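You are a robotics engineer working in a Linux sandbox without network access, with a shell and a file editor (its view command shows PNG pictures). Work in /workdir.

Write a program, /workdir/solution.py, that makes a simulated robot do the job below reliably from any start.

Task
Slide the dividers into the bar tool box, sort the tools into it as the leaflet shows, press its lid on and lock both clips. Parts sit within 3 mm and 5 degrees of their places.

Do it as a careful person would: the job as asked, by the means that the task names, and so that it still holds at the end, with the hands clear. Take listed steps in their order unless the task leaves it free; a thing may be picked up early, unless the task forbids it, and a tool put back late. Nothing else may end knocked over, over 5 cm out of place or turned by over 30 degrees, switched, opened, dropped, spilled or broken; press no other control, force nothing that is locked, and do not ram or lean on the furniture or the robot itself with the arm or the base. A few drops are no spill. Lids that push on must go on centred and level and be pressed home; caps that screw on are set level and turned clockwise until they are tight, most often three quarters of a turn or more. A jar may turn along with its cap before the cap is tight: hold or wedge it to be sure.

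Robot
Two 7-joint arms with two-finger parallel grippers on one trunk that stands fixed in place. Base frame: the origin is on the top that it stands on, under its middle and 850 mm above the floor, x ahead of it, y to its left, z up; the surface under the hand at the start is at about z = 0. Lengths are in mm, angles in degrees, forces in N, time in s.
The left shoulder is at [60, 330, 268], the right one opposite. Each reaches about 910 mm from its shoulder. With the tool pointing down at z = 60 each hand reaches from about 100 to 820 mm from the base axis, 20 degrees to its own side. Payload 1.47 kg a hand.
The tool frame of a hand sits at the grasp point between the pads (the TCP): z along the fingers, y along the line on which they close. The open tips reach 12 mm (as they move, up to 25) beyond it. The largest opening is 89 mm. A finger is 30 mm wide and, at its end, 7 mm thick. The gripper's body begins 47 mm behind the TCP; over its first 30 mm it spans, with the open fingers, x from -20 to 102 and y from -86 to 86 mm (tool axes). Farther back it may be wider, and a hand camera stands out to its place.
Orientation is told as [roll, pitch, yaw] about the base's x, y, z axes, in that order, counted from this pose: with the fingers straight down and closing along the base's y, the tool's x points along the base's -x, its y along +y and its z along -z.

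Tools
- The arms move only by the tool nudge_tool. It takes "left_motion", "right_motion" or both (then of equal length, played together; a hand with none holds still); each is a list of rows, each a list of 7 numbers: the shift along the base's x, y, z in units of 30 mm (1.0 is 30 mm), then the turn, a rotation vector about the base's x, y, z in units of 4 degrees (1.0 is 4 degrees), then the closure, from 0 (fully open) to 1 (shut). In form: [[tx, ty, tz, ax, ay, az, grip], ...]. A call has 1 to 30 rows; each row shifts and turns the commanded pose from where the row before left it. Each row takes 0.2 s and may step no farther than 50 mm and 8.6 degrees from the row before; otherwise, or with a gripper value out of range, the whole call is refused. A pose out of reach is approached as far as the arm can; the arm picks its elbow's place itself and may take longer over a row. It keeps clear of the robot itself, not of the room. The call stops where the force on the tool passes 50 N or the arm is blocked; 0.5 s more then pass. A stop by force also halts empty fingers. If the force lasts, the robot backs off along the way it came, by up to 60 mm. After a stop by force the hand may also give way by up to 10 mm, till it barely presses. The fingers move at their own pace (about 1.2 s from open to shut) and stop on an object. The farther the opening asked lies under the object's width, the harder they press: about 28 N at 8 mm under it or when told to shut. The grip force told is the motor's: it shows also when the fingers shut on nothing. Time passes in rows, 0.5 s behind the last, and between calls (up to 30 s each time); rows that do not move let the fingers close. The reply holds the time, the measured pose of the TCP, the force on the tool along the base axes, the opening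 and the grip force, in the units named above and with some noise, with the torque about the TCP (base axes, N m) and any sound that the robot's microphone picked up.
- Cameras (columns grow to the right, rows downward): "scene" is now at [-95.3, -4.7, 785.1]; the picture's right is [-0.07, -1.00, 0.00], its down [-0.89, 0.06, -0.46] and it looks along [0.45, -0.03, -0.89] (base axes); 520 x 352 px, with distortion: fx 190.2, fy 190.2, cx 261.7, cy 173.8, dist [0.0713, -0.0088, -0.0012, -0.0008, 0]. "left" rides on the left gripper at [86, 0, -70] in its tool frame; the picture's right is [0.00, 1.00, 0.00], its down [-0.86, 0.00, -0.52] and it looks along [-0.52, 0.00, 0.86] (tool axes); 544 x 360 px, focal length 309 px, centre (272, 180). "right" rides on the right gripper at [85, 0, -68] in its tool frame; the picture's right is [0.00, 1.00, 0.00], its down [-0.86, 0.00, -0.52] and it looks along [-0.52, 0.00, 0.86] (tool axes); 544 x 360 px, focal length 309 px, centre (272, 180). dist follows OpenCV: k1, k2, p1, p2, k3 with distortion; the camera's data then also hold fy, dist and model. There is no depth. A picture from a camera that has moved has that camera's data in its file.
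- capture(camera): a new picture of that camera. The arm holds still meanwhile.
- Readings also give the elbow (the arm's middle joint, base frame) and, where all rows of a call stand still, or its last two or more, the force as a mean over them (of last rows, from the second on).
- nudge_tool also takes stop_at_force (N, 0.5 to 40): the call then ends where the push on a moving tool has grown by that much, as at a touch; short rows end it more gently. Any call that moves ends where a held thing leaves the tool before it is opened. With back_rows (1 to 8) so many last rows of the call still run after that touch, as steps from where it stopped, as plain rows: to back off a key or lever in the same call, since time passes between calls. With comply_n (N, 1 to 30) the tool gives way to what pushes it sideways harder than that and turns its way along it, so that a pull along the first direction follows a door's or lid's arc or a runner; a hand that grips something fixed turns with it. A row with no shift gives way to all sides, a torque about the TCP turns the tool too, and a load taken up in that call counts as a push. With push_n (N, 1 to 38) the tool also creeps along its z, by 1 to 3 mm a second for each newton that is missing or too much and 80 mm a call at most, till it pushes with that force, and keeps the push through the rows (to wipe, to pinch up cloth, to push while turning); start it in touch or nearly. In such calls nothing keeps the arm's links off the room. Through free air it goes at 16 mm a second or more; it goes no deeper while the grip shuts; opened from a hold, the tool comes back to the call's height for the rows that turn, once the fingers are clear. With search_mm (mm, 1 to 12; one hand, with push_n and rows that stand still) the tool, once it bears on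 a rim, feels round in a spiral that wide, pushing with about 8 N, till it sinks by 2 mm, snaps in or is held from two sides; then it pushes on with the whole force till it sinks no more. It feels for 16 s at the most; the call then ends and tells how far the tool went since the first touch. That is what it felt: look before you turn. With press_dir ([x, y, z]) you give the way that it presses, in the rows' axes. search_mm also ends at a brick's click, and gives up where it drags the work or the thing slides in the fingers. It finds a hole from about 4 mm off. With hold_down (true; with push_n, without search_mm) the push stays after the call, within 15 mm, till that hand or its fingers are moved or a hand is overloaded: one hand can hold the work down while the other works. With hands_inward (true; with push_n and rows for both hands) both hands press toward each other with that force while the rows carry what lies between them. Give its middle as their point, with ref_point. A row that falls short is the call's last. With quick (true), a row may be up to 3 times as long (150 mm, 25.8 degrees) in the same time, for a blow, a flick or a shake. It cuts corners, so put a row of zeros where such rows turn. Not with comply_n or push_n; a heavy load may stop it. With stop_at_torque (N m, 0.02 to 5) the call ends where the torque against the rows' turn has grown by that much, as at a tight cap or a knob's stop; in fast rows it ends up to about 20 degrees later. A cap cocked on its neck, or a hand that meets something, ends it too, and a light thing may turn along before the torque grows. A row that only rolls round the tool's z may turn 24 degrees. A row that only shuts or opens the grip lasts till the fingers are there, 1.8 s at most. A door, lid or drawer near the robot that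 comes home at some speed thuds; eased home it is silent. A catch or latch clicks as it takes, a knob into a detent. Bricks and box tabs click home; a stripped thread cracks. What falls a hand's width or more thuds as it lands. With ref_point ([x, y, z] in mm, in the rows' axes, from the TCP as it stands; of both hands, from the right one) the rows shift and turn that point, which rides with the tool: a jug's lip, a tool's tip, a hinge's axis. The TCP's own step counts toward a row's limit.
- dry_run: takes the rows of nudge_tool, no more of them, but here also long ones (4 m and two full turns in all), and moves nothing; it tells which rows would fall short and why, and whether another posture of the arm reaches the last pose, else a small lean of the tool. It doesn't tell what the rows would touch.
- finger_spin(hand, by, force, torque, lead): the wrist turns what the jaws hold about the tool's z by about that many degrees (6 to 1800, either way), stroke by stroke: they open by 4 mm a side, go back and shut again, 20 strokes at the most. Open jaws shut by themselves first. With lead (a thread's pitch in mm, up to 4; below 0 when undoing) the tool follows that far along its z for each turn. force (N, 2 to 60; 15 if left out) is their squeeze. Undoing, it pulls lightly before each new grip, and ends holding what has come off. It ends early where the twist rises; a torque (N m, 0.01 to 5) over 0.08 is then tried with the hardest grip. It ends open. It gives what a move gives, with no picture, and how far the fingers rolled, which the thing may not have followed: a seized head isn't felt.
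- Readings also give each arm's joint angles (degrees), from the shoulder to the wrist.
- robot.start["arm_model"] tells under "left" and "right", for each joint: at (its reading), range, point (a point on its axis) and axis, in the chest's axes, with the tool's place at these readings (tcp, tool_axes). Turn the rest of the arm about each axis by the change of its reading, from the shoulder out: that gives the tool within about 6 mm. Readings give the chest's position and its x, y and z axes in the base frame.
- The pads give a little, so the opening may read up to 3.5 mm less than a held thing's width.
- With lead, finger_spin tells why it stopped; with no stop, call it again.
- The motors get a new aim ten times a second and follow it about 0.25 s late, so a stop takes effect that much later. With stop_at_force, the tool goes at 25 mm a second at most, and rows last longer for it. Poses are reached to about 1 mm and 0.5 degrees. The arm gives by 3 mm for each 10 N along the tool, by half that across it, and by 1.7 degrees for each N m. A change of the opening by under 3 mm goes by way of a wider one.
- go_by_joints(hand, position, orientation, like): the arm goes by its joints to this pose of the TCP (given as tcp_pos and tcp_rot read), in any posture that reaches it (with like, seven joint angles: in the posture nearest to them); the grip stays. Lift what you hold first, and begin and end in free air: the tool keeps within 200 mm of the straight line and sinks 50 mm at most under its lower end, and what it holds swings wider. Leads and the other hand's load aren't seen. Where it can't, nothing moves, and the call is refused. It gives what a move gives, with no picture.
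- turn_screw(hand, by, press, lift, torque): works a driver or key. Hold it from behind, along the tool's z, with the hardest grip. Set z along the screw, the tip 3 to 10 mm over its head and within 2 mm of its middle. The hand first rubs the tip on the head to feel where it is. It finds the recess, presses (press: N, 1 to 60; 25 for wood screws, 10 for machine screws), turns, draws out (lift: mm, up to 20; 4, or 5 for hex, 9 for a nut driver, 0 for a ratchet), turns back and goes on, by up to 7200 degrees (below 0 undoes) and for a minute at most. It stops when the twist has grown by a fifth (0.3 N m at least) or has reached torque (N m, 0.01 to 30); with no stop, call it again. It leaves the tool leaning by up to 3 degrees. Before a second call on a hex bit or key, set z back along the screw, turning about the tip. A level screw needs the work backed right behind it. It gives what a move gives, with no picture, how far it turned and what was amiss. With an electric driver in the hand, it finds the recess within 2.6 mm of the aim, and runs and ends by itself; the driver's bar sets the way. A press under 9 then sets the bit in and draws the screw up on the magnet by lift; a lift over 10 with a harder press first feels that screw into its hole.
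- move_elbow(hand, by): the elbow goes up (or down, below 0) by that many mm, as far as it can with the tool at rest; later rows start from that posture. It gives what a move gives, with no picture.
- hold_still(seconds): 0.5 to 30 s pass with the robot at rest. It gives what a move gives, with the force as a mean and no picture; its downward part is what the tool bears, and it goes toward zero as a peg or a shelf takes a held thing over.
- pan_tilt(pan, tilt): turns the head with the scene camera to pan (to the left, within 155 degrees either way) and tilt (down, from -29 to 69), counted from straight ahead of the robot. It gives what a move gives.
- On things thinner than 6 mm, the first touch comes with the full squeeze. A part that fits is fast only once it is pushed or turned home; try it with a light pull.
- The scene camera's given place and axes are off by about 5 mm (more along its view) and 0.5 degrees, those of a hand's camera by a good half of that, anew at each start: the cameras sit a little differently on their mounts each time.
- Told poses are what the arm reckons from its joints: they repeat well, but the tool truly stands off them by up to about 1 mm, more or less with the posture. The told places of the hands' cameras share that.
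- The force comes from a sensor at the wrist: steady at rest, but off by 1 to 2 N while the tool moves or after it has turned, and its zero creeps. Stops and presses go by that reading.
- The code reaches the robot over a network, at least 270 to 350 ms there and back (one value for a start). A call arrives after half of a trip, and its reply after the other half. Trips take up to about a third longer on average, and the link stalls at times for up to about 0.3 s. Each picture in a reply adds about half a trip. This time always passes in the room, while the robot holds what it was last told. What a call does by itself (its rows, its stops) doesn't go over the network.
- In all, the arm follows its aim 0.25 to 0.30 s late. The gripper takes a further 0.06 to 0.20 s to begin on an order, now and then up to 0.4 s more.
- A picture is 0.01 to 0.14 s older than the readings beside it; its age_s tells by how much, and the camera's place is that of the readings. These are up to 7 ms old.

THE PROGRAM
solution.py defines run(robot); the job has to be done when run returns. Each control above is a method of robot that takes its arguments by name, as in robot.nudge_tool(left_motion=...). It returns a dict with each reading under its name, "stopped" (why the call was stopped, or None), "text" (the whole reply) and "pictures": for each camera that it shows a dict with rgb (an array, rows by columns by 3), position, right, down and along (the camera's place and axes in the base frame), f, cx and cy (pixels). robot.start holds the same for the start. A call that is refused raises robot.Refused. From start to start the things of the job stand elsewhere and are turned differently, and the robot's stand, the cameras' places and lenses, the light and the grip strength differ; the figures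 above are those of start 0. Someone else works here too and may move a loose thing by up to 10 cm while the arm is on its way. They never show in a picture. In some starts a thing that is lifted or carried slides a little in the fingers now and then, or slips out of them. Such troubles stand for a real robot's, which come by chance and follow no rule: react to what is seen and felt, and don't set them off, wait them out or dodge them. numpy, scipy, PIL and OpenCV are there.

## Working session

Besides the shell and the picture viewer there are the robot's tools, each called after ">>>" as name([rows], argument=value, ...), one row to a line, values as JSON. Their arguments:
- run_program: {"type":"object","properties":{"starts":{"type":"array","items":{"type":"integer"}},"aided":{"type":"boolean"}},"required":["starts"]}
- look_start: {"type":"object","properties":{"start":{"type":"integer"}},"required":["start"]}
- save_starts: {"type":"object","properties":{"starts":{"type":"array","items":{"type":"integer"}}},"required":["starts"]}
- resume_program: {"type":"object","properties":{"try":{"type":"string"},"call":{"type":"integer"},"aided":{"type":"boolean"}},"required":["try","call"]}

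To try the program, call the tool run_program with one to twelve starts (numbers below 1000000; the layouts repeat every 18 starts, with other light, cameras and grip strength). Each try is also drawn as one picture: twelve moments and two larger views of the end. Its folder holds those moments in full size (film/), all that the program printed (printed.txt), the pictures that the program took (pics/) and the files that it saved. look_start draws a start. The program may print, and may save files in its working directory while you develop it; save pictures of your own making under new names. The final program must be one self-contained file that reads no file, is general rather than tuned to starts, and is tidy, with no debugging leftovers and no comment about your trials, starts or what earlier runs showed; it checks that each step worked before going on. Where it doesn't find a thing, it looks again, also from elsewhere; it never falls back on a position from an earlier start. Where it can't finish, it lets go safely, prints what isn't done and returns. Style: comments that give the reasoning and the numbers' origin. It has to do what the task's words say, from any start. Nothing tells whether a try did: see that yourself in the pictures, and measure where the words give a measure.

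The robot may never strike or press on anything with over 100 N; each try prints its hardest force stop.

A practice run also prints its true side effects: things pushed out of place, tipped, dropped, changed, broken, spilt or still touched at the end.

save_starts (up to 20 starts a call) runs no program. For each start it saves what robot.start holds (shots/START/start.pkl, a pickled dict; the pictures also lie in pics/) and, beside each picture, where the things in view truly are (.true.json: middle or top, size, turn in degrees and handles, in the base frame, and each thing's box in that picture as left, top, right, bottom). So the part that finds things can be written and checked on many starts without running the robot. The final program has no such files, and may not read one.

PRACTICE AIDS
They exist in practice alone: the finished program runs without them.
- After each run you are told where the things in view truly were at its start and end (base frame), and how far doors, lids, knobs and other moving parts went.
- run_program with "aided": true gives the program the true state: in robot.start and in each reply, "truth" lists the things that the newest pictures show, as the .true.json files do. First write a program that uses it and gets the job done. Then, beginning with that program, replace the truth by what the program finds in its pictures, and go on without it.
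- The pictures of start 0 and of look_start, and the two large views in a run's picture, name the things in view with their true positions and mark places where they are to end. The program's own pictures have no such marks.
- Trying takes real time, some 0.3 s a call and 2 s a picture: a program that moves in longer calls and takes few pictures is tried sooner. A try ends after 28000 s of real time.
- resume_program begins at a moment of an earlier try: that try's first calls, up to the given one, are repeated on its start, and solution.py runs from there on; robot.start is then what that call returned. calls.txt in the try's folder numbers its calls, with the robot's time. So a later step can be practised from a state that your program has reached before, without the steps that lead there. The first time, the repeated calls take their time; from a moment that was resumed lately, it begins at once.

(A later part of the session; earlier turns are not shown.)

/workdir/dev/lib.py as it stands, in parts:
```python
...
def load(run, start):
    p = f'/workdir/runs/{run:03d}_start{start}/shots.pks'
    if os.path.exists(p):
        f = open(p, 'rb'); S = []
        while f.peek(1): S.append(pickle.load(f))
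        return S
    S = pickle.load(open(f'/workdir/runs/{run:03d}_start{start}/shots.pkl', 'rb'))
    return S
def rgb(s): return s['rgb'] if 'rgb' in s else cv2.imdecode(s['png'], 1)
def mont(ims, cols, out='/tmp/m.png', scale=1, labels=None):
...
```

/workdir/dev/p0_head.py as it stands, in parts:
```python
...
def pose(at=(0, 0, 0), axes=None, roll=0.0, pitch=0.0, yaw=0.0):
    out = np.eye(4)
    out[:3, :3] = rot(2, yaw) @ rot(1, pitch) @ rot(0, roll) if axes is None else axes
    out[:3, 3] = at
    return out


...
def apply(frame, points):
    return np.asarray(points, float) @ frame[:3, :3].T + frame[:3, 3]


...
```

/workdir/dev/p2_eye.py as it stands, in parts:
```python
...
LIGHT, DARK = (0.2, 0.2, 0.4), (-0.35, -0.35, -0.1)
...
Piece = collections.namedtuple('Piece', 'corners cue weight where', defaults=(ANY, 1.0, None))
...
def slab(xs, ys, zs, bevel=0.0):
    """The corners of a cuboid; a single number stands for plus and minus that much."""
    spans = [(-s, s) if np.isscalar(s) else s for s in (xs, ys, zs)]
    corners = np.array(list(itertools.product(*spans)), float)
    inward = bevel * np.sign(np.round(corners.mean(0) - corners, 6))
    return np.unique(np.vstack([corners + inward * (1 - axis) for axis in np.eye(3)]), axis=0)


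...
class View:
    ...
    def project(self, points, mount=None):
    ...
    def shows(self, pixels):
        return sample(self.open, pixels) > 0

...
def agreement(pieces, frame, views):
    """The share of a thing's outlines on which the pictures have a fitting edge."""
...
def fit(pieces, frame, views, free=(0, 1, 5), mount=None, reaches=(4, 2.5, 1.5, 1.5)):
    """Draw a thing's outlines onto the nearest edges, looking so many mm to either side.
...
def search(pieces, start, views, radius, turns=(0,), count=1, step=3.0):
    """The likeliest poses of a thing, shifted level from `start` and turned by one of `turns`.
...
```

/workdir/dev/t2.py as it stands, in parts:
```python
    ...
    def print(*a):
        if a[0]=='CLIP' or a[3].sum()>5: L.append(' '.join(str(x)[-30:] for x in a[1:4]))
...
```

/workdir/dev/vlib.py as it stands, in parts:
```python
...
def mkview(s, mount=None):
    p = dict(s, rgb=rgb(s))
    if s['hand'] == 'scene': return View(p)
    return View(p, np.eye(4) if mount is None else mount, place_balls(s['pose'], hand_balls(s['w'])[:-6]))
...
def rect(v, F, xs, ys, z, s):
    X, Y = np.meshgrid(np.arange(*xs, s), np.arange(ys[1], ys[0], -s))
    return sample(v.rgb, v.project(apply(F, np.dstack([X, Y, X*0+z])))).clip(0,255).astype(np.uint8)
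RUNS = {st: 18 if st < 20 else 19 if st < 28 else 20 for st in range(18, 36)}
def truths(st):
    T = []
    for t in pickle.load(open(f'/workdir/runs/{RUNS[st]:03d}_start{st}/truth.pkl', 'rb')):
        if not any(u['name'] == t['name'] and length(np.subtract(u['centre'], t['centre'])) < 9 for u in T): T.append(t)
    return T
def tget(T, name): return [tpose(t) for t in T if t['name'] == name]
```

```bash
cd /workdir/runs/022_start2; grep -v captu log.txt | cut -c1-200
```

```text
   #1 go_by r  t=553.8 [281.8,-445.9,424.6] [0.3,13.2,-116.5] F[0.7,-0.2,0.7] T[0.01,0.13,0.02] w=88.8/0.1 q[39,-61,-33,117,-21,107,-52]
   #2 go_by r  t=556.5 [231.2,-533.5,408.5] [0.1,0.0,129.8] F[1.5,-0.3,-0.3] T[0.05,0.2,-0.01] w=88.8/0.0 q[-49,-38,0,120,0,98,1]
   #4 nudge r  d=[0.0,0.0,0.0] t=558.1 [231.1,-533.3,408.8] [0.1,0.1,129.9] F[1.3,0.0,-0.2] T[0.01,0.19,-0.01] w=88.8/0.0
   #5 go_by r  t=560.6 [499.2,-380.3,479.7] [-73.8,21.1,118.2] F[-0.8,0.3,1.5] T[-0.1,0.2,-0.1] w=88.8/0.2 q[9,-44,-18,142,62,24,-12]
   #6 go_by r  t=563.0 [310.6,-323.8,155.2] [-25.2,0.0,96.0] F[-0.2,0.3,0.3] T[-0.04,-0.01,-0.03] w=88.8/0.0 q[66,-49,-35,164,125,-48,-26]
   #7 nudge r  d=[0.1,-0.1,-75.2] t=565.0 [310.4,-323.6,79.7] [-24.8,0.0,95.8] F[-0.2,0.3,0.5] T[-0.04,0.01,-0.02] w=88.8/0.1
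   #8 nudge r  d=[15.3,1.3,-21.7] t=567.1 [326.0,-322.8,58.4] [-24.9,0.0,95.9] F[-0.1,0.5,0.4] T[-0.08,0.01,-0.05] w=88.8/0.0
STATE {'bar t': ([311.0, -165.0, 43.0], -84.0), 'cased': ([294.0, -257.0, 31.0], -84.0), 'right': 149.9}
   #10 nudge r  d=[-0.5,0.4,32.0] t=570.1 [325.1,-322.3,90.5] [-25.0,0.1,95.9] F[0.0,-0.1,0.4] T[0.0,0.06,-0.02] w=88.8/0.1
STATE {'bar t': ([314.0, -162.0, 43.0], -83.0), 'cased': ([299.0, -254.0, 31.0], -83.0), 'right': 121.5}
   #12 nudge r  d=[0.0,0.0,44.0] t=573.8 [324.7,-322.5,134.3] [-25.0,0.0,95.9] F[0.3,0.0,0.2] T[0.01,0.05,-0.02] w=88.8/0.1
STATE {'bar t': ([314.0, -162.0, 43.0], -83.0), 'cased': ([299.0, -254.0, 31.0], -83.0), 'right': 121.5}
   #14 nudge r  d=[7.2,27.0,1.7] t=575.9 [332.2,-295.5,136.4] [-24.9,0.1,95.9] F[-0.2,-0.2,0.3] T[0.02,-0.01,0.01] w=88.8/0.0
   #15 nudge r {'stop_at_force': 4} d=[0.0,0.0,-14.0] t=578.4 [332.7,-295.7,122.5] [-24.9,0.0,95.9] F[0.4,0.7,0.4] T[-0.08,0.03,-0.03] w=88.8/0.2
STATE {'bar t': ([314.0, -162.0, 43.0], -83.0), 'cased': ([299.0, -254.0, 31.0], -83.0), 'right': 121.5}
   #17 nudge r  d=[0.0,0.0,-4.0] t=580.4 [331.1,-296.0,119.1] [-24.5,-0.1,95.9] F[-2.3,1.2,4.2] T[-0.08,0.29,-0.03] w=90.0/2.3
STATE {'bar t': ([314.0, -162.0, 43.0], -83.0), 'cased': ([299.0, -254.0, 31.0], -83.0), 'right': 121.5}
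   #19 nudge r  d=[-0.3,3.0,-0.4] t=582.1 [331.3,-293.4,117.8] [-24.6,0.1,95.9] F[-0.8,-0.7,3.0] T[-0.08,0.16,0.03] w=89.6/0.9
STATE {'bar t': ([315.0, -162.0, 43.0], -82.0), 'cased': ([300.0, -254.0, 31.0], -83.0), 'right': 121.5}
   #21 nudge r  d=[-0.3,3.0,-0.4] t=583.9 [331.2,-289.9,117.7] [-24.7,0.1,96.0] F[-0.6,-1.5,2.9] T[-0.05,0.17,0.06] w=89.6/1.2
STATE {'bar t': ([315.0, -162.0, 43.0], -82.0), 'cased': ([300.0, -254.0, 31.0], -83.0), 'right': 121.5}
   #23 nudge r  d=[-0.3,3.0,-0.4] t=585.6 [330.7,-286.7,117.2] [-24.8,0.1,96.0] F[0.0,-0.8,2.1] T[-0.1,0.12,0.01] w=89.6/0.4
STATE {'bar t': ([315.0, -161.0, 43.0], -82.0), 'cased': ([300.0, -254.0, 31.0], -83.0), 'right': 121.6}
   #25 nudge r  d=[-0.3,3.0,-0.4] t=587.4 [330.6,-283.6,116.7] [-24.7,0.0,96.0] F[0.2,-1.3,2.1] T[-0.02,0.1,0.04] w=89.6/0.9
STATE {'bar t': ([315.0, -161.0, 43.0], -82.0), 'cased': ([300.0, -254.0, 31.0], -83.0), 'right': 121.6}
   #27 nudge r  d=[-0.3,3.0,-0.4] t=589.1 [330.2,-281.2,116.5] [-24.7,0.1,96.0] F[-0.4,-1.4,2.2] T[-0.03,0.09,0.06] w=89.6/0.5
STATE {'bar t': ([315.0, -161.0, 43.0], -82.0), 'cased': ([300.0, -254.0, 31.0], -83.0), 'right': 121.6}
   #29 nudge r  d=[-0.3,3.0,-0.4] t=590.9 [329.8,-277.6,116.1] [-24.8,0.0,96.0] F[-0.2,-0.8,2.1] T[-0.09,0.09,0.02] w=89.6/0.2
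STATE {'bar t': ([315.0, -161.0, 43.0], -82.0), 'cased': ([300.0, -254.0, 31.0], -83.0), 'right': 121.6}
   #31 nudge r  d=[-0.3,3.0,-0.4] t=592.7 [329.2,-274.6,115.5] [-24.7,0.0,96.0] F[0.6,-1.1,1.4] T[-0.03,0.09,0.03] w=89.2/0.2
STATE {'bar t': ([315.0, -161.0, 43.0], -82.0), 'cased': ([300.0, -254.0, 31.0], -83.0), 'right': 121.7}
   #33 nudge r  d=[0.0,0.0,8.0] t=595.1 [329.0,-274.9,123.5] [-24.9,0.0,95.9] F[0.7,0.6,-0.2] T[-0.07,0.09,-0.04] w=88.8/0.1
   #34 nudge r  d=[0.0,0.0,40.0] t=596.4 [329.5,-275.1,162.8] [-25.0,0.0,95.9] F[-0.1,0.5,-0.3] T[-0.06,-0.02,-0.03] w=88.8/0.1
STATE {'bar t': ([315.0, -161.0, 43.0], -82.0), 'cased': ([300.0, -254.0, 31.0], -83.0), 'right': 121.7}
   #36 go_by r  t=599.3 [533.0,-349.2,458.4] [-70.2,20.7,123.2] F[-0.7,0.6,0.6] T[-0.06,0.07,-0.14] w=88.8/0.1 q[1,-34,-10,138,72,31,-18]
   #37 go_by r  t=601.9 [230.3,-533.5,409.0] [-0.3,-0.1,129.8] F[1.6,0.6,-0.4] T[-0.07,0.23,0.0] w=88.8/0.1 q[-49,-38,-1,120,0,98,0]
   #38 nudge l  d=[0.0,0.0,0.0] t=603.0 [230.7,533.1,408.9] [0.1,0.0,-129.8] F[-3.9,0.6,1.4] T[-0.1,-0.58,-0.01] w=88.8/0.1
   #39 go_by l  t=605.5 [420.5,269.8,307.4] [6.4,15.7,-105.7] F[-3.5,0.3,1.3] T[-0.11,-0.47,-0.13] w=88.8/0.0 q[-26,-36,35,133,6,68,77]
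   #40 go_by l  t=608.1 [277.6,-9.6,155.2] [24.9,0.2,-84.2] F[-2.2,0.3,1.2] T[-0.05,-0.23,-0.04] w=88.8/0.1 q[-5,-35,72,146,15,38,151]
   #41 nudge l  d=[0.1,-0.0,-75.2] t=609.5 [277.3,-9.4,80.0] [24.9,0.1,-83.6] F[-2.3,-0.2,1.4] T[0.0,-0.24,-0.01] w=88.8/0.1
   #42 nudge l  d=[15.3,1.3,-22.0] t=611.6 [293.4,-9.0,58.1] [25.4,-0.1,-84.3] F[-2.5,0.2,1.3] T[-0.05,-0.26,-0.04] w=88.8/0.1
STATE {'bar t': ([315.0, -161.0, 43.0], -82.0), 'cased': ([300.0, -254.0, 31.0], -83.0), 'left ': 150.0}
   #44 nudge l  d=[-0.5,0.3,32.3] t=614.7 [292.5,-8.8,90.1] [24.9,0.0,-84.0] F[-2.4,0.1,1.3] T[-0.04,-0.25,-0.03] w=88.8/0.0
STATE {'bar t': ([318.0, -163.0, 43.0], -84.0), 'cased': ([301.0, -255.0, 31.0], -84.0), 'left ': 101.0}
   #46 nudge l  d=[0.0,0.0,44.0] t=618.5 [292.4,-8.4,134.5] [24.9,0.1,-84.0] F[-2.5,0.2,1.4] T[-0.04,-0.27,-0.04] w=88.8/0.1
STATE {'bar t': ([319.0, -163.0, 43.0], -84.0), 'cased': ([301.0, -254.0, 31.0], -84.0), 'left ': 65.9}
   #48 nudge l  d=[11.9,-24.6,1.5] t=620.6 [304.6,-32.9,135.6] [24.9,0.1,-84.0] F[-2.6,0.2,1.5] T[-0.04,-0.27,-0.04] w=88.8/0.1
   #49 nudge l {'stop_at_force': 4} d=[0.0,0.0,-14.0] t=623.4 [304.8,-32.4,122.0] [24.9,0.1,-83.9] F[0.6,0.1,1.4] T[-0.01,0.05,0.0] w=88.8/0.1 stopped in row 8 (left hand): FORCE
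STATE {'bar t': ([319.0, -163.0, 43.0], -84.0), 'cased': ([301.0, -254.0, 31.0], -84.0), 'left ': 65.9}
   #51 nudge l  d=[0.0,0.0,-4.0] t=625.4 [303.2,-33.1,119.0] [24.6,0.1,-84.2] F[-2.2,1.2,3.8] T[-0.01,0.23,-0.08] w=90.0/1.9
STATE {'bar t': ([319.0, -163.0, 43.0], -84.0), 'cased': ([301.0, -255.0, 31.0], -84.0), 'left ': 65.9}
   #53 nudge l  d=[0.3,-3.0,-0.4] t=627.1 [304.8,-35.9,118.3] [24.9,-0.1,-84.2] F[-1.2,1.2,2.9] T[0.04,0.14,-0.04] w=89.6/0.8
STATE {'bar t': ([319.0, -163.0, 43.0], -84.0), 'cased': ([301.0, -255.0, 31.0], -84.0), 'left ': 65.9}
   #55 nudge l  d=[0.3,-3.0,-0.4] t=628.9 [305.5,-39.0,118.1] [25.0,-0.1,-84.2] F[-0.4,1.0,2.4] T[0.03,0.11,-0.05] w=89.6/0.3
STATE {'bar t': ([319.0, -163.0, 43.0], -84.0), 'cased': ([301.0, -255.0, 31.0], -84.0), 'left ': 65.9}
   #57 nudge l  d=[0.3,-3.0,-0.4] t=630.7 [305.4,-40.6,117.2] [24.9,0.0,-84.1] F[-0.9,1.4,2.7] T[0.02,0.14,-0.05] w=89.6/1.0
STATE {'bar t': ([319.0, -163.0, 43.0], -84.0), 'cased': ([301.0, -255.0, 31.0], -84.0), 'left ': 66.0}
   #59 nudge l  d=[0.3,-3.0,-0.4] t=632.4 [305.3,-44.2,116.8] [24.9,0.0,-84.1] F[-0.6,1.5,2.4] T[0.03,0.11,-0.07] w=89.6/0.6
STATE {'bar t': ([319.0, -163.0, 43.0], -84.0), 'cased': ([301.0, -255.0, 31.0], -84.0), 'left ': 66.0}
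   #61 nudge l  d=[0.3,-3.0,-0.4] t=634.4 [306.5,-48.5,117.1] [25.0,-0.1,-84.1] F[0.5,-0.5,1.4] T[0.0,0.04,0.01] w=89.2/0.1
STATE {'bar t': ([319.0, -163.0, 43.0], -84.0), 'cased': ([302.0, -255.0, 31.0], -84.0), 'left ': 66.0}
   #63 nudge l  d=[0.3,-3.0,-0.4] t=636.1 [306.2,-49.7,116.0] [24.8,0.0,-84.2] F[-2.0,2.1,4.0] T[-0.01,0.17,-0.09] w=89.6/0.1
STATE {'bar t': ([319.0, -163.0, 43.0], -84.0), 'cased': ([302.0, -255.0, 31.0], -84.0), 'left ': 66.0}
   #65 nudge l  d=[0.3,-3.0,-0.4] t=637.8 [307.0,-52.4,115.3] [24.8,0.0,-84.1] F[-1.6,2.4,4.1] T[-0.01,0.2,-0.1] w=89.2/0.0
STATE {'bar t': ([319.0, -164.0, 43.0], -84.0), 'cased': ([302.0, -255.0, 31.0], -84.0), 'left ': 66.1}
   #67 nudge l  d=[0.0,0.0,8.0] t=640.1 [307.1,-54.4,122.9] [25.1,-0.1,-84.1] F[0.3,0.1,0.0] T[0.0,0.04,-0.01] w=88.8/0.0
   #68 nudge l  d=[0.0,0.0,40.0] t=641.4 [306.9,-54.1,163.1] [25.1,-0.2,-84.1] F[0.2,0.0,0.1] T[0.0,0.03,-0.01] w=88.8/0.1
STATE {'bar t': ([319.0, -164.0, 43.0], -84.0), 'cased': ([302.0, -255.0, 31.0], -84.0), 'left ': 66.1, 'right': 121.9}
   #70 go_by l  t=644.6 [444.9,276.4,323.8] [7.0,18.8,-104.6] F[-0.4,-0.2,0.2] T[0.02,-0.04,-0.01] w=88.8/0.3 q[-34,-34,41,128,5,68,76]
   #71 go_by l  t=647.3 [230.3,533.1,409.1] [0.0,0.2,-130.1] F[-1.5,-0.3,0.1] T[0.04,-0.22,-0.01] w=88.8/0.1 q[-49,-38,-1,120,0,98,0]
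real 227 cpu 1
```

```bash
cd /workdir/dev; cat > /tmp/a.py <<'E'
from vlib import *
S=load(22,2)
ims=[rgb(s) for s in S if s['call'] in (9,11,43,45,47,50)]
mont(ims,2)
E
PYTHONPATH=. python3 /tmp/a.py; grep -A32 "^CLIP 0" ../runs/017_start2/log.txt | cut -c1-200; ls ../runs | grep 01[56]
```

```text
CLIP 0 right [ 40.    0.  180.   27.8   0.    0.5]
   #326 go_by r  t=554.5 [282.2,-446.2,424.5] [0.5,12.9,-116.6] F[0.9,-0.3,0.2] T[0.04,0.13,0.01] w=88.8/0.1 q[39,-61,-33,117,-21,107,-52]
   #327 go_by r  t=557.3 [230.9,-533.3,408.4] [-0.1,0.0,130.0] F[1.1,0.2,-0.3] T[-0.01,0.17,-0.01] w=88.8/0.1 q[-49,-38,-1,120,0,98,0]
   #328 nudge l  d=[0.0,0.0,0.0] t=559.4 [230.7,533.3,408.7] [0.1,-0.1,-129.8] F[-3.8,0.6,1.4] T[-0.1,-0.57,-0.01] w=35.6/0.0
   #329 go_by l  t=562.3 [475.5,286.0,327.2] [0.0,0.1,163.1] F[-4.1,0.6,1.6] T[-0.1,-0.62,-0.01] w=35.6/0.0 q[7,-12,-1,113,0,78,-11]
   #330 go_by l  t=564.4 [308.4,-139.6,184.2] [0.0,0.0,96.1] F[-3.0,0.4,1.4] T[-0.08,-0.45,-0.01] w=35.6/0.1 q[61,14,1,107,0,59,-21]
   #331 nudge l  d=[-0.0,-0.5,-34.8] t=566.5 [308.0,-140.8,149.2] [0.0,-0.1,96.1] F[-3.3,0.3,1.5] T[-0.07,-0.5,-0.01] w=35.6/0.1
   #332 nudge l {'stop_at_force': 5} d=[0.4,0.7,-24.8] t=568.3 [309.1,-140.4,124.1] [0.0,-0.1,96.1] F[0.0,-0.3,-0.1] T[0.04,-0.01,0.01] w=35.6/0.0
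   #333 nudge l  d=[0.0,0.0,0.0] t=570.0 [308.8,-140.4,124.2] [0.0,-0.1,95.6] F[-0.9,0.2,0.5] T[0.08,0.06,0.07] w=14.0/28.2
   #334 nudge l  d=[0.0,0.0,-6.0] t=571.7 [309.4,-141.0,124.3] [0.0,-0.1,95.7] F[-2.6,3.9,10.1] T[0.18,0.11,0.01] w=14.0/28.0
   #335 nudge r  d=[0.0,0.0,0.0] t=573.4 [230.8,-533.4,409.0] [-0.1,0.0,130.0] F[1.3,-0.1,-0.2] T[0.03,0.18,-0.01] w=55.6/0.2
   #336 go_by r  t=575.3 [330.7,-349.8,142.8] [0.2,-39.9,95.7] F[0.8,1.5,-0.6] T[-0.11,0.1,0.08] w=55.6/0.0 q[-8,-15,-21,151,29,70,40]
   #337 nudge r  d=[-0.3,0.2,-97.6] t=577.0 [329.5,-349.8,44.8] [-0.3,-40.1,96.3] F[0.8,1.5,-0.4] T[-0.13,0.09,0.07] w=56.0/0.0
   #338 nudge r  d=[-0.4,12.6,0.4] t=578.4 [330.1,-337.1,45.1] [0.2,-40.2,96.0] F[1.1,1.8,-0.7] T[-0.14,0.13,0.1] w=55.6/0.1
   #339 captu r {'camera': 'right'}
   #340 nudge r {'stop_at_force': 18} d=[-2.6,19.0,51.2] t=584.7 [328.7,-326.0,102.7] [0.2,-40.5,95.8] F[-0.2,-1.7,3.4] T[0.04,-0.06,-0.05] w=55.2/0.6 stopped in row 24 (right hand): FORCE
CLIPHEARD 
   #341 nudge r  d=[0.1,-8.7,-0.5] t=586.6 [328.3,-334.0,101.6] [-0.2,-39.8,96.2] F[0.1,-0.1,0.1] T[0.0,0.01,0.01] w=56.0/0.0
   #342 captu r {'camera': 'right'}
   #343 nudge r  d=[1.6,-14.9,40.0] t=588.4 [330.4,-349.1,141.3] [-0.2,-39.7,96.1] F[-0.1,-0.1,0.1] T[0.0,-0.01,0.0] w=56.0/0.1
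   #344 go_by r  t=590.4 [230.2,-533.4,409.1] [0.0,0.1,130.0] F[0.8,-1.8,0.5] T[0.28,0.11,0.0] w=56.0/0.0 q[-49,-38,-1,120,0,98,0]
   #345 nudge l  d=[0.0,0.0,6.0] t=592.0 [309.7,-141.3,127.6] [0.0,-0.3,95.6] F[0.2,-0.4,-6.7] T[0.15,0.02,0.0] w=14.0/27.3
   #346 nudge l  d=[0.0,0.0,0.0] t=594.0 [309.9,-141.5,128.2] [-0.1,-0.5,95.6] F[-0.1,-0.6,-0.1] T[0.09,-0.01,-0.01] w=35.6/0.1
   #347 nudge l  d=[0.0,0.0,60.0] t=595.4 [309.3,-140.5,189.5] [0.1,-0.1,95.6] F[0.2,-0.3,-0.3] T[0.04,0.04,-0.01] w=35.6/0.1
   #348 nudge l  d=[0.0,0.0,0.0] t=597.5 [309.5,-140.6,190.2] [0.2,-0.1,95.6] F[-0.2,-0.3,-0.1] T[0.04,-0.03,-0.01] w=88.8/0.1
   #349 go_by l  t=600.5 [348.1,-161.2,215.8] [-0.3,31.0,5.8] F[3.0,-0.7,-1.2] T[0.08,0.48,-0.08] w=88.8/0.0 q[42,35,10,73,20,90,-126]
   #350 captu l {'camera': 'left'}
RESULT [('right lid clip', [138.0, -0.0, 83.0], None, 30.8), ('left lid clip', [-138.0, 0.0, 58.0], None, 150.0)]
CLIP 180 left [ 20.    0.  180.   36.6   0.4   1. ]
   #351 go_by l  t=604.4 [489.5,276.4,358.1] [12.5,4.9,116.5] F[-0.5,-0.1,-0.1] T[0.02,-0.06,0.02] w=88.8/0.0 q[1,-1,0,96,10,94,-63]
   #352 go_by l  t=606.7 [230.7,532.5,408.6] [-0.1,-0.1,-130.0] F[-0.9,-0.1,-0.1] T[0.03,-0.13,0.0] w=88.8/0.1 q[-49,-38,0,120,0,98,1]
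   #353 nudge r  d=[0.0,0.0,0.0] t=608.2 [230.6,-533.4,408.9] [0.1,0.0,130.0] F[0.7,-1.6,0.2] T[0.25,0.1,0.01] w=36.0/0.1
   #354 go_by r  t=611.5 [315.3,-189.9,184.8] [0.0,0.0,96.1] F[-0.4,-1.6,0.4] T[0.24,-0.07,0.02] w=36.0/0.0 q[26,-34,2,154,2,59,111]
015_start0
016_start0Traceback (most recent call last):
  File "/tmp/a.py", line 1, in <module>
    from vlib import *
  File "/workdir/dev/vlib.py", line 1, in <module>
    from lib import *
  File "/workdir/dev/lib.py", line 1, in <module>
    import pickle, cv2, numpy as np, glob, json, sys, time
ModuleNotFoundError: No module named 'cv2'
```

View /tmp/m.png

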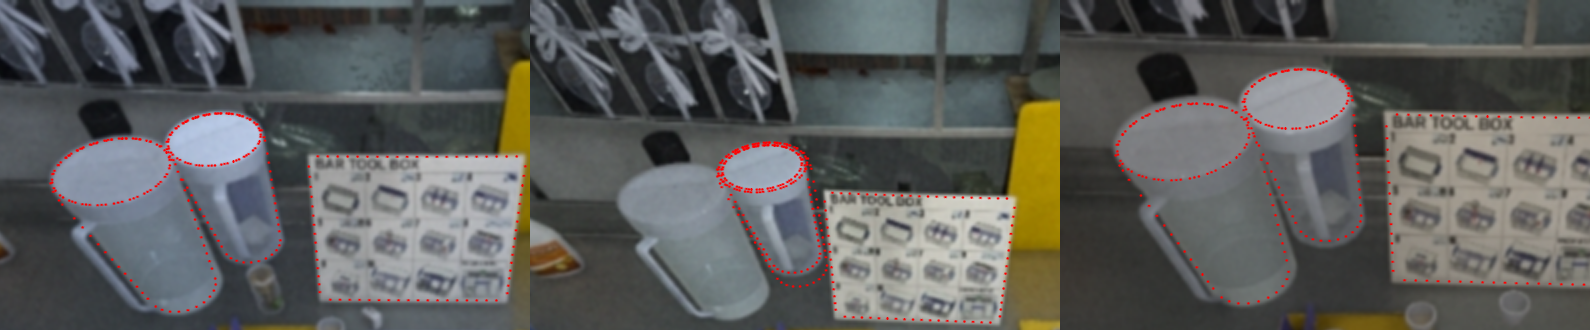

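```bash
cd /workdir/dev; python3 - < /tmp/a.py
```

```text
(no output)
```

View /tmp/m.png

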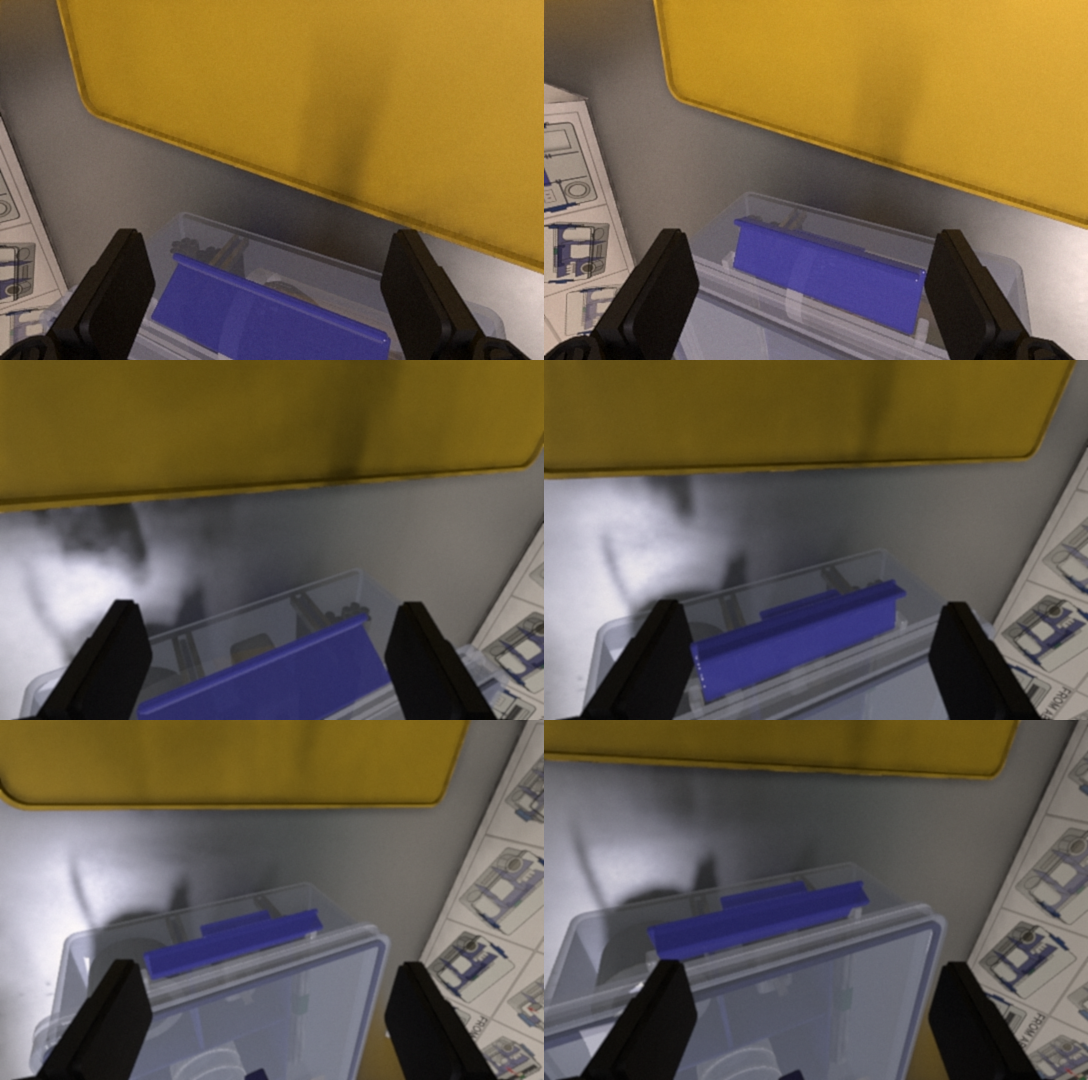

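```bash
cd /workdir; grep -B9 -A1 "TROUBLE sticker roll" runs/017_start8/log.txt | cut -c1-230; grep NOW runs/017_start8/log.txt | head -1; grep -B7 -A1 "TROUBLE lid" runs/017_start11/log.txt | cut -c1-230;  grep NOW runs/017_start11/log.txt | tail -1; grep -l "thud" runs/*/log.txt; for i in 1 2 3 4 5 6 7 8 9 10 11 12; do echo -n "$i: "; grep -A1 "^PUT" runs/017_start$i/log.txt | grep -o "INHAND[^ ]*" | sed 's/INHAND//' | tr '\n' ' '; echo; done
```

```text
   #129 nudge l  d=[0.2,-0.1,-77.7] t=221.4 [256.5,487.9,91.8] [0.1,0.2,-64.1] F[0.0,-0.1,-0.1] T[0.0,0.0,0.0] w=28.0/0.0
   #130 captu l {'camera': 'left'}
   #131 nudge l {'stop_at_force': 4} d=[0.1,0.2,-42.4] t=225.1 [257.3,487.7,49.6] [0.0,-0.1,-64.0] F[0.1,0.0,-0.3] T[0.02,0.02,0.0] w=28.0/0.2
   #132 nudge l  d=[0.0,0.0,0.0] t=226.8 [257.2,487.6,49.4] [0.1,-0.1,-64.1] F[0.0,0.2,0.0] T[-0.01,0.0,0.0] w=17.1/23.2
   #133 captu l {'camera': 'left'} INHAND[0,1,0] tilt 0/0
   #134 nudge l  d=[0.0,0.0,14.0] t=228.8 [257.2,487.9,63.0] [0.1,0.0,-64.1] F[0.0,-0.2,-0.2] T[0.06,0.0,0.0] w=17.1/23.2 INHAND[0,-1,0] tilt 0/0
   #135 nudge l  d=[0.0,0.0,106.2] t=230.4 [256.7,487.5,170.0] [0.1,0.0,-64.1] F[0.0,0.0,0.0] T[0.01,0.01,0.0] w=16.5/0.1 INHAND[-18,1,121] tilt 0/0 heard: thud
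   #136 captu l {'camera': 'left'} INHAND[-23,2,121] tilt 0/0
   #137 go_by l  t=232.0 [256.7,487.5,169.8] [0.1,0.0,-64.1] F[0.0,0.1,0.0] T[0.0,-0.01,0.01] w=0.0/18.9 q[-80,-53,38,160,32,69,49] INHAND[-23,2,120] tilt 0/0 stopped (left hand): the held thing left the tool
TROUBLE sticker roll Trouble('the left arm was stopped: stopped (left hand): the held thing left the tool; the commanded pose is now the measured one')
   #138 nudge l  d=[0.0,0.0,0.0] t=233.2 [256.6,487.6,169.7] [0.1,0.0,-64.1] F[0.1,0.1,0.0] T[-0.01,0.0,0.0] w=5.9/0.0
NOW [([250.0, 460.0, 20.0], -62.0, 0)]
   #260 captu r {'camera': 'right'}
   #261 nudge r {'stop_at_force': 4} d=[0.6,-0.6,-41.9] t=461.0 [283.0,-460.8,51.2] [0.2,0.1,-178.3] F[0.0,0.3,0.4] T[-0.04,0.0,-0.02] w=40.0/0.1
   #262 nudge r  d=[0.0,0.0,0.0] t=462.9 [283.3,-460.7,51.4] [0.3,0.3,-178.3] F[-0.2,-0.2,0.3] T[0.01,-0.05,-0.06] w=13.9/27.8
   #263 captu r {'camera': 'right'} INHAND[0,-1,0] tilt 0/0
   #264 nudge r  d=[0.0,0.0,14.0] t=465.1 [282.8,-460.1,65.4] [0.4,0.3,-178.3] F[0.3,0.0,-1.2] T[0.01,0.03,-0.01] w=13.9/27.5 INHAND[-1,0,0] tilt 0/0
   #265 nudge r  d=[0.0,0.0,100.1] t=466.8 [282.7,-460.3,164.8] [0.4,0.4,-178.3] F[0.1,0.1,0.3] T[-0.01,0.02,-0.02] w=0.0/22.5 INHAND[-3,-2,113] tilt 0/0
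   #266 captu r {'camera': 'right'} INHAND[-3,-2,113] tilt 0/0
TROUBLE lid Lost('lid')
   #267 nudge r  d=[0.0,0.0,0.0] t=469.1 [282.8,-460.4,164.6] [0.3,0.3,-178.3] F[0.4,0.0,0.3] T[-0.01,0.06,-0.01] w=6.0/0.1
NOW [([279.0, -459.0, 24.0], 2.0, 0)]
runs/017_start1/log.txt
runs/017_start10/log.txt
runs/017_start7/log.txt
runs/017_start8/log.txt
1: [1,-1,0] [0,0,0] [-1,0,0] [1,0,0] [1,-1,0] [-1,0,0] [1,-1,0] [0,1,0] [0,-1,-1] [-1,0,-2] [-1,0,-1] 
2: [0,1,0] [0,0,0] [0,0,0] [0,0,0] [0,0,0] [1,1,0] [0,0,0] [0,0,0] [0,0,-1] [0,0,1] [-1,0,-2] [0,0,-1] [1,0,0] 
3: [0,0,0] [0,0,0] [2,0,-1] [2,-1,-1] [-2,-2,-1] [2,-1,0] [-1,-1,0] [-1,1,0] [0,0,1] [-1,0,-1] [-1,0,-1] [-1,0,0] 
4: [-1,-1,0] [0,0,0] [0,0,0] [0,0,0] [0,0,0] [0,0,0] [0,1,0] [1,0,0] [1,0,1] [0,0,0] 
5: [0,0,0] [0,0,0] [1,0,0] [2,0,2] [1,0,7] [0,0,0] [1,0,0] [0,0,0] [-1,0,0] [-1,1,0] [0,0,0] 
6: [0,0,0] [0,0,0] [0,1,0] [0,0,0] [0,0,3] [-1,0,0] [0,0,0] [1,0,0] [1,0,0] [0,-1,0] [0,-1,0] [0,0,0] 
7: [0,0,-1] [-1,0,11] [0,0,2] [0,0,0] [1,1,0] [0,0,0] [0,0,0] [0,0,0] [1,0,0] [0,0,0] 
8: [0,0,0] [0,0,0] [0,0,1] [0,-1,0] [-1,-1,0] [0,0,0] [-1,0,0] [0,0,2] [1,0,0] [0,0,0] [-1,1,0] 
9: [0,0,0] [0,0,1] [0,0,0] [0,0,0] [0,0,0] [0,0,0] [1,-1,0] [1,0,0] [0,0,0] [0,0,0] [0,0,0] [0,0,0] 
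10: [0,0,0] [0,0,0] [0,0,0] [1,0,0] [0,1,0] [-1,0,0] [-1,-1,0] [0,0,0] [-2,0,0] [0,-1,0] 
11: [0,1,0] [1,-1,3] [1,-1,0] [1,0,0] [0,-1,0] [-1,1,0] [0,0,0] [-1,-1,-1] [0,-1,-1] [-1,0,0] 
12: [0,0,0] [0,0,0] [-1,0,0] [0,0,0] [-1,0,0] [0,0,0] [0,0,0] [0,0,0] [-1,0,0] [1,1,0] [-1,0,0] [0,0,0] [0,0,0] 
```

```bash
cd /workdir; grep -B22 -A3 "TROUBLE long divider" runs/017_start7/log.txt | cut -c1-230; grep -B12 "TROUBLE cross divider0" runs/017_start7/log.txt | cut -c1-230; cat dev/t2.py
```

```text
   #3 captu r {'camera': 'scene'}
START [('left tool tray', [345.0, 255.0, 10.0], -90.0), ('water pitcher lid', [616.0, 488.0, 288.0], -111.0)]
   #4 nudge l  d=[0.0,0.0,0.0] t=9.3 [230.6,533.0,408.7] [0.1,0.0,-130.1] F[-0.4,-0.1,0.1] T[0.03,-0.06,0.01] w=88.8/0.0
   #5 go_by l  t=11.8 [445.4,243.5,315.6] [9.8,17.5,154.0] F[-0.8,0.1,0.2] T[0.01,-0.1,0.03] w=88.8/0.1 q[11,-27,-5,133,14,62,-27]
   #6 go_by l  t=14.0 [259.4,-80.6,215.6] [-0.1,31.2,89.2] F[-0.7,-0.3,0.3] T[0.08,-0.09,0.05] w=88.8/0.0 q[72,-17,-11,146,29,25,-53]
   #7 captu l {'camera': 'left'}
RESULT [('left lid clip', [-139.0, -0.0, 58.0], None, 149.6), ('right lid clip', [139.0, 0.0, 58.0], None, 149.6)]
CHOOSE long divider left [0.  3.3 0.1] [ -8. -34.  -0. 156.  -0.  58.  -8.]
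   #8 go_by l  t=17.4 [344.8,372.0,180.2] [0.3,0.3,-179.9] F[-0.9,-0.6,0.3] T[0.12,-0.14,0.02] w=88.8/0.1 q[-8,-34,-1,156,0,58,-8]
   #9 captu l {'camera': 'left'}
   #10 nudge l  d=[0.2,-1.0,-71.8] t=19.9 [345.5,370.4,108.2] [-0.3,-0.5,-180.0] F[-0.6,-0.2,0.3] T[0.04,-0.09,0.0] w=18.5/0.1
   #11 captu l {'camera': 'left'}
   #12 nudge l {'stop_at_force': 4} d=[-0.5,0.6,-41.8] t=23.1 [343.9,371.1,66.8] [0.1,0.4,-180.0] F[-0.1,-0.1,0.2] T[0.03,-0.02,0.0] w=18.5/0.1
   #13 nudge l  d=[0.0,0.0,0.0] t=24.8 [343.9,371.1,66.8] [0.1,0.4,-180.0] F[0.0,0.1,0.2] T[0.0,-0.01,0.0] w=3.0/25.1
   #14 captu l {'camera': 'left'} INHAND[0,0,0] tilt 0/0
   #15 nudge l  d=[0.0,0.0,14.0] t=26.9 [343.9,371.2,81.1] [0.1,0.4,-180.0] F[-0.1,-0.1,-0.5] T[0.02,-0.02,0.0] w=3.0/24.5 INHAND[0,0,0] tilt 0/0
   #16 nudge l  d=[0.0,0.0,100.5] t=28.6 [343.4,370.8,181.1] [0.1,0.3,-180.0] F[0.1,-0.2,-0.3] T[0.04,0.01,0.0] w=3.0/24.6 INHAND[1,0,0] tilt 0/0
   #17 captu l {'camera': 'left'} INHAND[1,0,0] tilt 0/0
   #18 go_by l  t=32.4 [257.9,-158.7,180.9] [0.4,0.3,178.9] F[-0.2,0.1,-0.5] T[0.0,-0.03,0.0] w=3.0/24.6 q[63,13,6,109,-2,58,68] INHAND[0,0,0] tilt 0/0
   #19 captu l {'camera': 'left'} INHAND[0,0,0] tilt 0/0
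   #20 nudge l  d=[-0.4,-0.7,-18.4] t=34.8 [256.5,-160.5,161.8] [0.0,-2.5,178.9] F[-0.2,-0.1,-0.5] T[0.02,-0.03,0.0] w=3.0/25.1 INHAND[0,1,0] tilt 3/3
   #21 nudge l {'stop_at_force': 3} d=[1.0,1.1,-16.3] t=36.8 [257.0,-159.3,147.0] [-0.1,-2.6,178.9] F[0.1,-0.1,-0.4] T[0.02,0.01,0.01] w=3.0/24.9 INHAND[1,0,7] tilt 3/3 stopped in row 4 (left hand): FORCE
TROUBLE long divider Trouble('rim')
   #22 nudge l  d=[0.0,0.0,0.0] t=38.4 [257.1,-159.5,147.2] [0.0,-2.5,178.9] F[-0.1,-0.2,0.2] T[0.03,-0.01,0.0] w=8.1/0.0
   #23 nudge l  d=[0.0,0.0,73.0] t=40.1 [257.0,-159.3,220.4] [0.0,-2.5,178.9] F[-0.3,-0.3,0.1] T[0.03,-0.05,-0.01] w=8.1/0.0
   #24 captu l {'camera': 'left'}
   #32 captu l {'camera': 'left'}
   #33 nudge l {'stop_at_force': 4} d=[0.6,0.6,-42.3] t=56.8 [397.6,331.3,65.9] [0.1,0.1,180.0] F[0.1,0.0,0.0] T[0.01,0.02,0.0] w=17.8/0.1
   #34 nudge l  d=[0.0,0.0,0.0] t=58.4 [397.7,331.2,66.0] [-0.1,0.1,-180.0] F[0.0,-0.6,0.1] T[-0.04,-0.01,-0.01] w=3.0/24.5
   #35 captu l {'camera': 'left'} INHAND[0,0,0] tilt 0/0
   #36 nudge l  d=[0.0,0.0,14.0] t=60.5 [397.4,331.2,80.6] [-0.2,0.2,-179.9] F[-0.2,0.4,-0.3] T[-0.06,-0.02,0.0] w=3.0/24.6 INHAND[0,0,1] tilt 0/0
   #37 nudge l  d=[0.0,0.0,99.6] t=62.4 [397.7,331.2,180.1] [-0.2,0.1,-180.0] F[0.0,0.0,-0.2] T[0.0,0.0,0.0] w=3.0/25.1 INHAND[0,-1,0] tilt 0/0
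   #38 captu l {'camera': 'left'} INHAND[0,-1,0] tilt 0/0
   #39 go_by l  t=64.8 [409.7,131.2,240.1] [0.3,0.0,134.4] F[-0.2,0.0,-0.3] T[0.01,-0.02,0.0] w=3.0/25.6 q[29,-13,0,129,0,64,-16] INHAND[0,0,2] tilt 2/0
   #40 go_by l  t=66.7 [300.2,-71.2,179.5] [0.0,0.0,89.1] F[0.0,0.0,-0.4] T[0.0,0.01,0.0] w=3.0/24.9 q[44,3,16,122,-1,55,-31] INHAND[0,0,2] tilt 2/0
   #41 captu l {'camera': 'left'} INHAND[0,0,2] tilt 2/0
   #42 nudge l  d=[0.0,-3.2,-24.0] t=68.3 [299.3,-73.9,155.8] [-0.3,0.2,88.7] F[0.2,0.7,-0.4] T[-0.1,0.04,0.01] w=3.0/24.6 INHAND[0,0,3] tilt 2/0
   #43 nudge l {'stop_at_force': 3} d=[0.9,-0.5,-26.3] t=70.4 [301.5,-74.6,137.6] [-0.2,0.3,89.3] F[0.1,-0.1,0.6] T[-0.03,-0.01,0.01] w=3.0/25.2 INHAND[0,0,3] tilt 2/0 stopped in row 6 (left hand): FORCE
TROUBLE cross divider0 Trouble('rim')
for f in ('p0_head','p1_arm','a1'): exec(open(f+'.py').read())
import pickle,time
np.set_printoptions(precision=1,suppress=True,linewidth=200)
A=pickle.load(open('truth18.pkl','rb')); DRY=True
_p=print
for st in range(18):
    class Rb: start=pickle.load(open(f'../shots/{st}/start.pkl','rb'))
    job=Job(Rb); job.know(A[st]); t0=time.time(); L=[]
    def print(*a):
        if a[0]=='CLIP' or a[3].sum()>5: L.append(' '.join(str(x)[-30:] for x in a[1:4]))
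    for th,pl in job.steps():
        try: job.choose(th,pl,job.arms)
        except Trouble as e: L.append('!!!'+str(e))
        del job.room.groups[th.name]
    for e in (0,180):
        try: job.clip(e)
        except Trouble as e: L.append('!!!'+str(e))
    _p(st,round(time.time()-t0,1),' '.join(' | '.join(L).split()).replace('small measuring ','').replace(' divider',''))
```

```bash
cd /workdir/dev; python3 - <<'E'
from vlib import *
S=[s for s in load(17,2) if s['tag']=='inspect']
print([(s['thing'],s['hand']) for s in S])
mont([rgb(S[i])[30:330,50:490] for i in (6,12,13,15)],2,scale=1.7)
E
```

```text
[(None, 'left'), ('long divider', 'right'), ('cross divider0', 'right'), ('cross divider1', 'left'), ('short divider', 'right'), ('spare charger', 'left'), ('sticker roll', 'right'), ('small measuring cup0', 'left'), ('small measuring cup1', 'left'), ('small measuring cup2', 'left'), ('cased whisk', 'left'), ('white straws', 'right'), ('black straws', 'right'), ('lid', 'right'), (None, 'left'), (None, 'right')]
```

View /tmp/m.png

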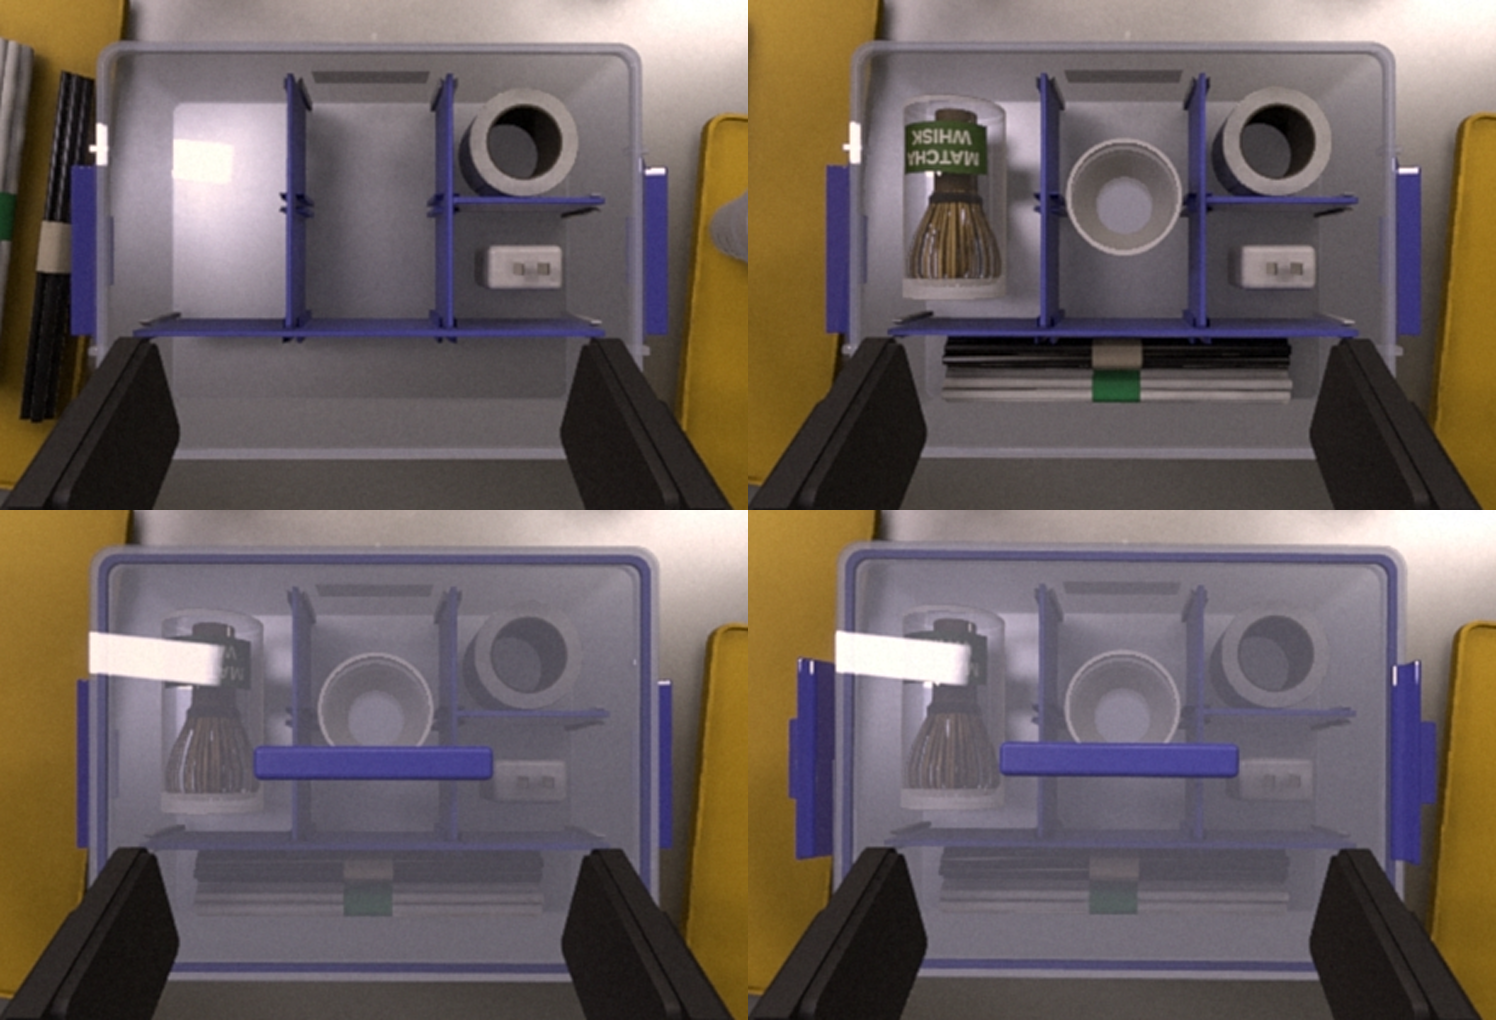

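```bash
cd /workdir/dev; cat > v6.py <<'E'
from vlib import *
CAL=pickle.load(open('cal18.pkl','rb'))
sheet=apply(pose(pitch=27),slab((0,),210,148.5))
LEAF=[Piece(sheet,LIGHT)]
EDG=[Piece(slab((-67,67),210,(z,)),LIGHT,1,lambda p,z=z:p[:,0]*np.sign(z)>40) for z in(-132,132)]
ims=[]
for st in RUNS:
    S=load(RUNS[st],st); T=truths(st); v=mkview(S[0])
    C=[fit(LEAF,c,[v],reaches=(12,8,8)) for c in search(EDG,pose([650,0,133]),[v],(200,500),range(-24,25,2),4,step=5)]
    F=max(C,key=lambda c:agreement(LEAF,c,[v]))
    V=[mkview(s,CAL[st,s['hand']]) for s in S if s['tag'] in('survey','cal')]
    G=fit(LEAF,F,V,reaches=(25,15,8,5)); L=tget(T,'tool box leaflet')
    print(st,(F[:2,3]-L[0][:2,3]).round() if L else '',(G[:2,3]-L[0][:2,3]).round() if L else '',round(agreement(LEAF,G,V),2))
    P=G@pose(pitch=27)@pose(axes=np.array([[0,-1,0],[0,0,1],[-1,0,0.]]).T)
    pts=apply(P,[[110,-140,0],[205,-140,0],[110,-55,0],[205,-55,0]])
    v=max(V,key=lambda v:v.shows(v.project(pts)).sum()*1000+abs(v.project(pts[0])-v.project(pts[2]))*(v.shows(v.project(pts)).sum()>0))
    ims.append(rect(v,P,(95,215),(-152,-45),0,.5))
mont(ims,6,labels=list(RUNS))
E
python3 v6.py
```

```text
18   1.0
19 [-21.   4.] [-27.   1.] 0.93
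20   0.99
21 [ -3. -12.] [-26.  -2.] 0.97
22 [-17.  -5.] [-26.  -1.] 1.0
23   0.99
24 [-2. -8.] [-27.   0.] 0.94
25 [-0.  3.] [-27.   2.] 0.99
26 [-22.   3.] [-28.   1.] 0.98
27   0.96
28 [-11.  -3.] [-28.  -1.] 0.96
29 [-10.   4.] [-27.   2.] 0.96
30   0.97
31 [-5. -1.] [-26.  -1.] 0.92
32 [-4.  3.] [-26.   1.] 0.99
33 [-14.   6.] [-27.  -2.] 0.99
34 [-22.  -1.] [-27.  -2.] 0.95
35 [-18.  -8.] [-25.  -2.] 0.95
```

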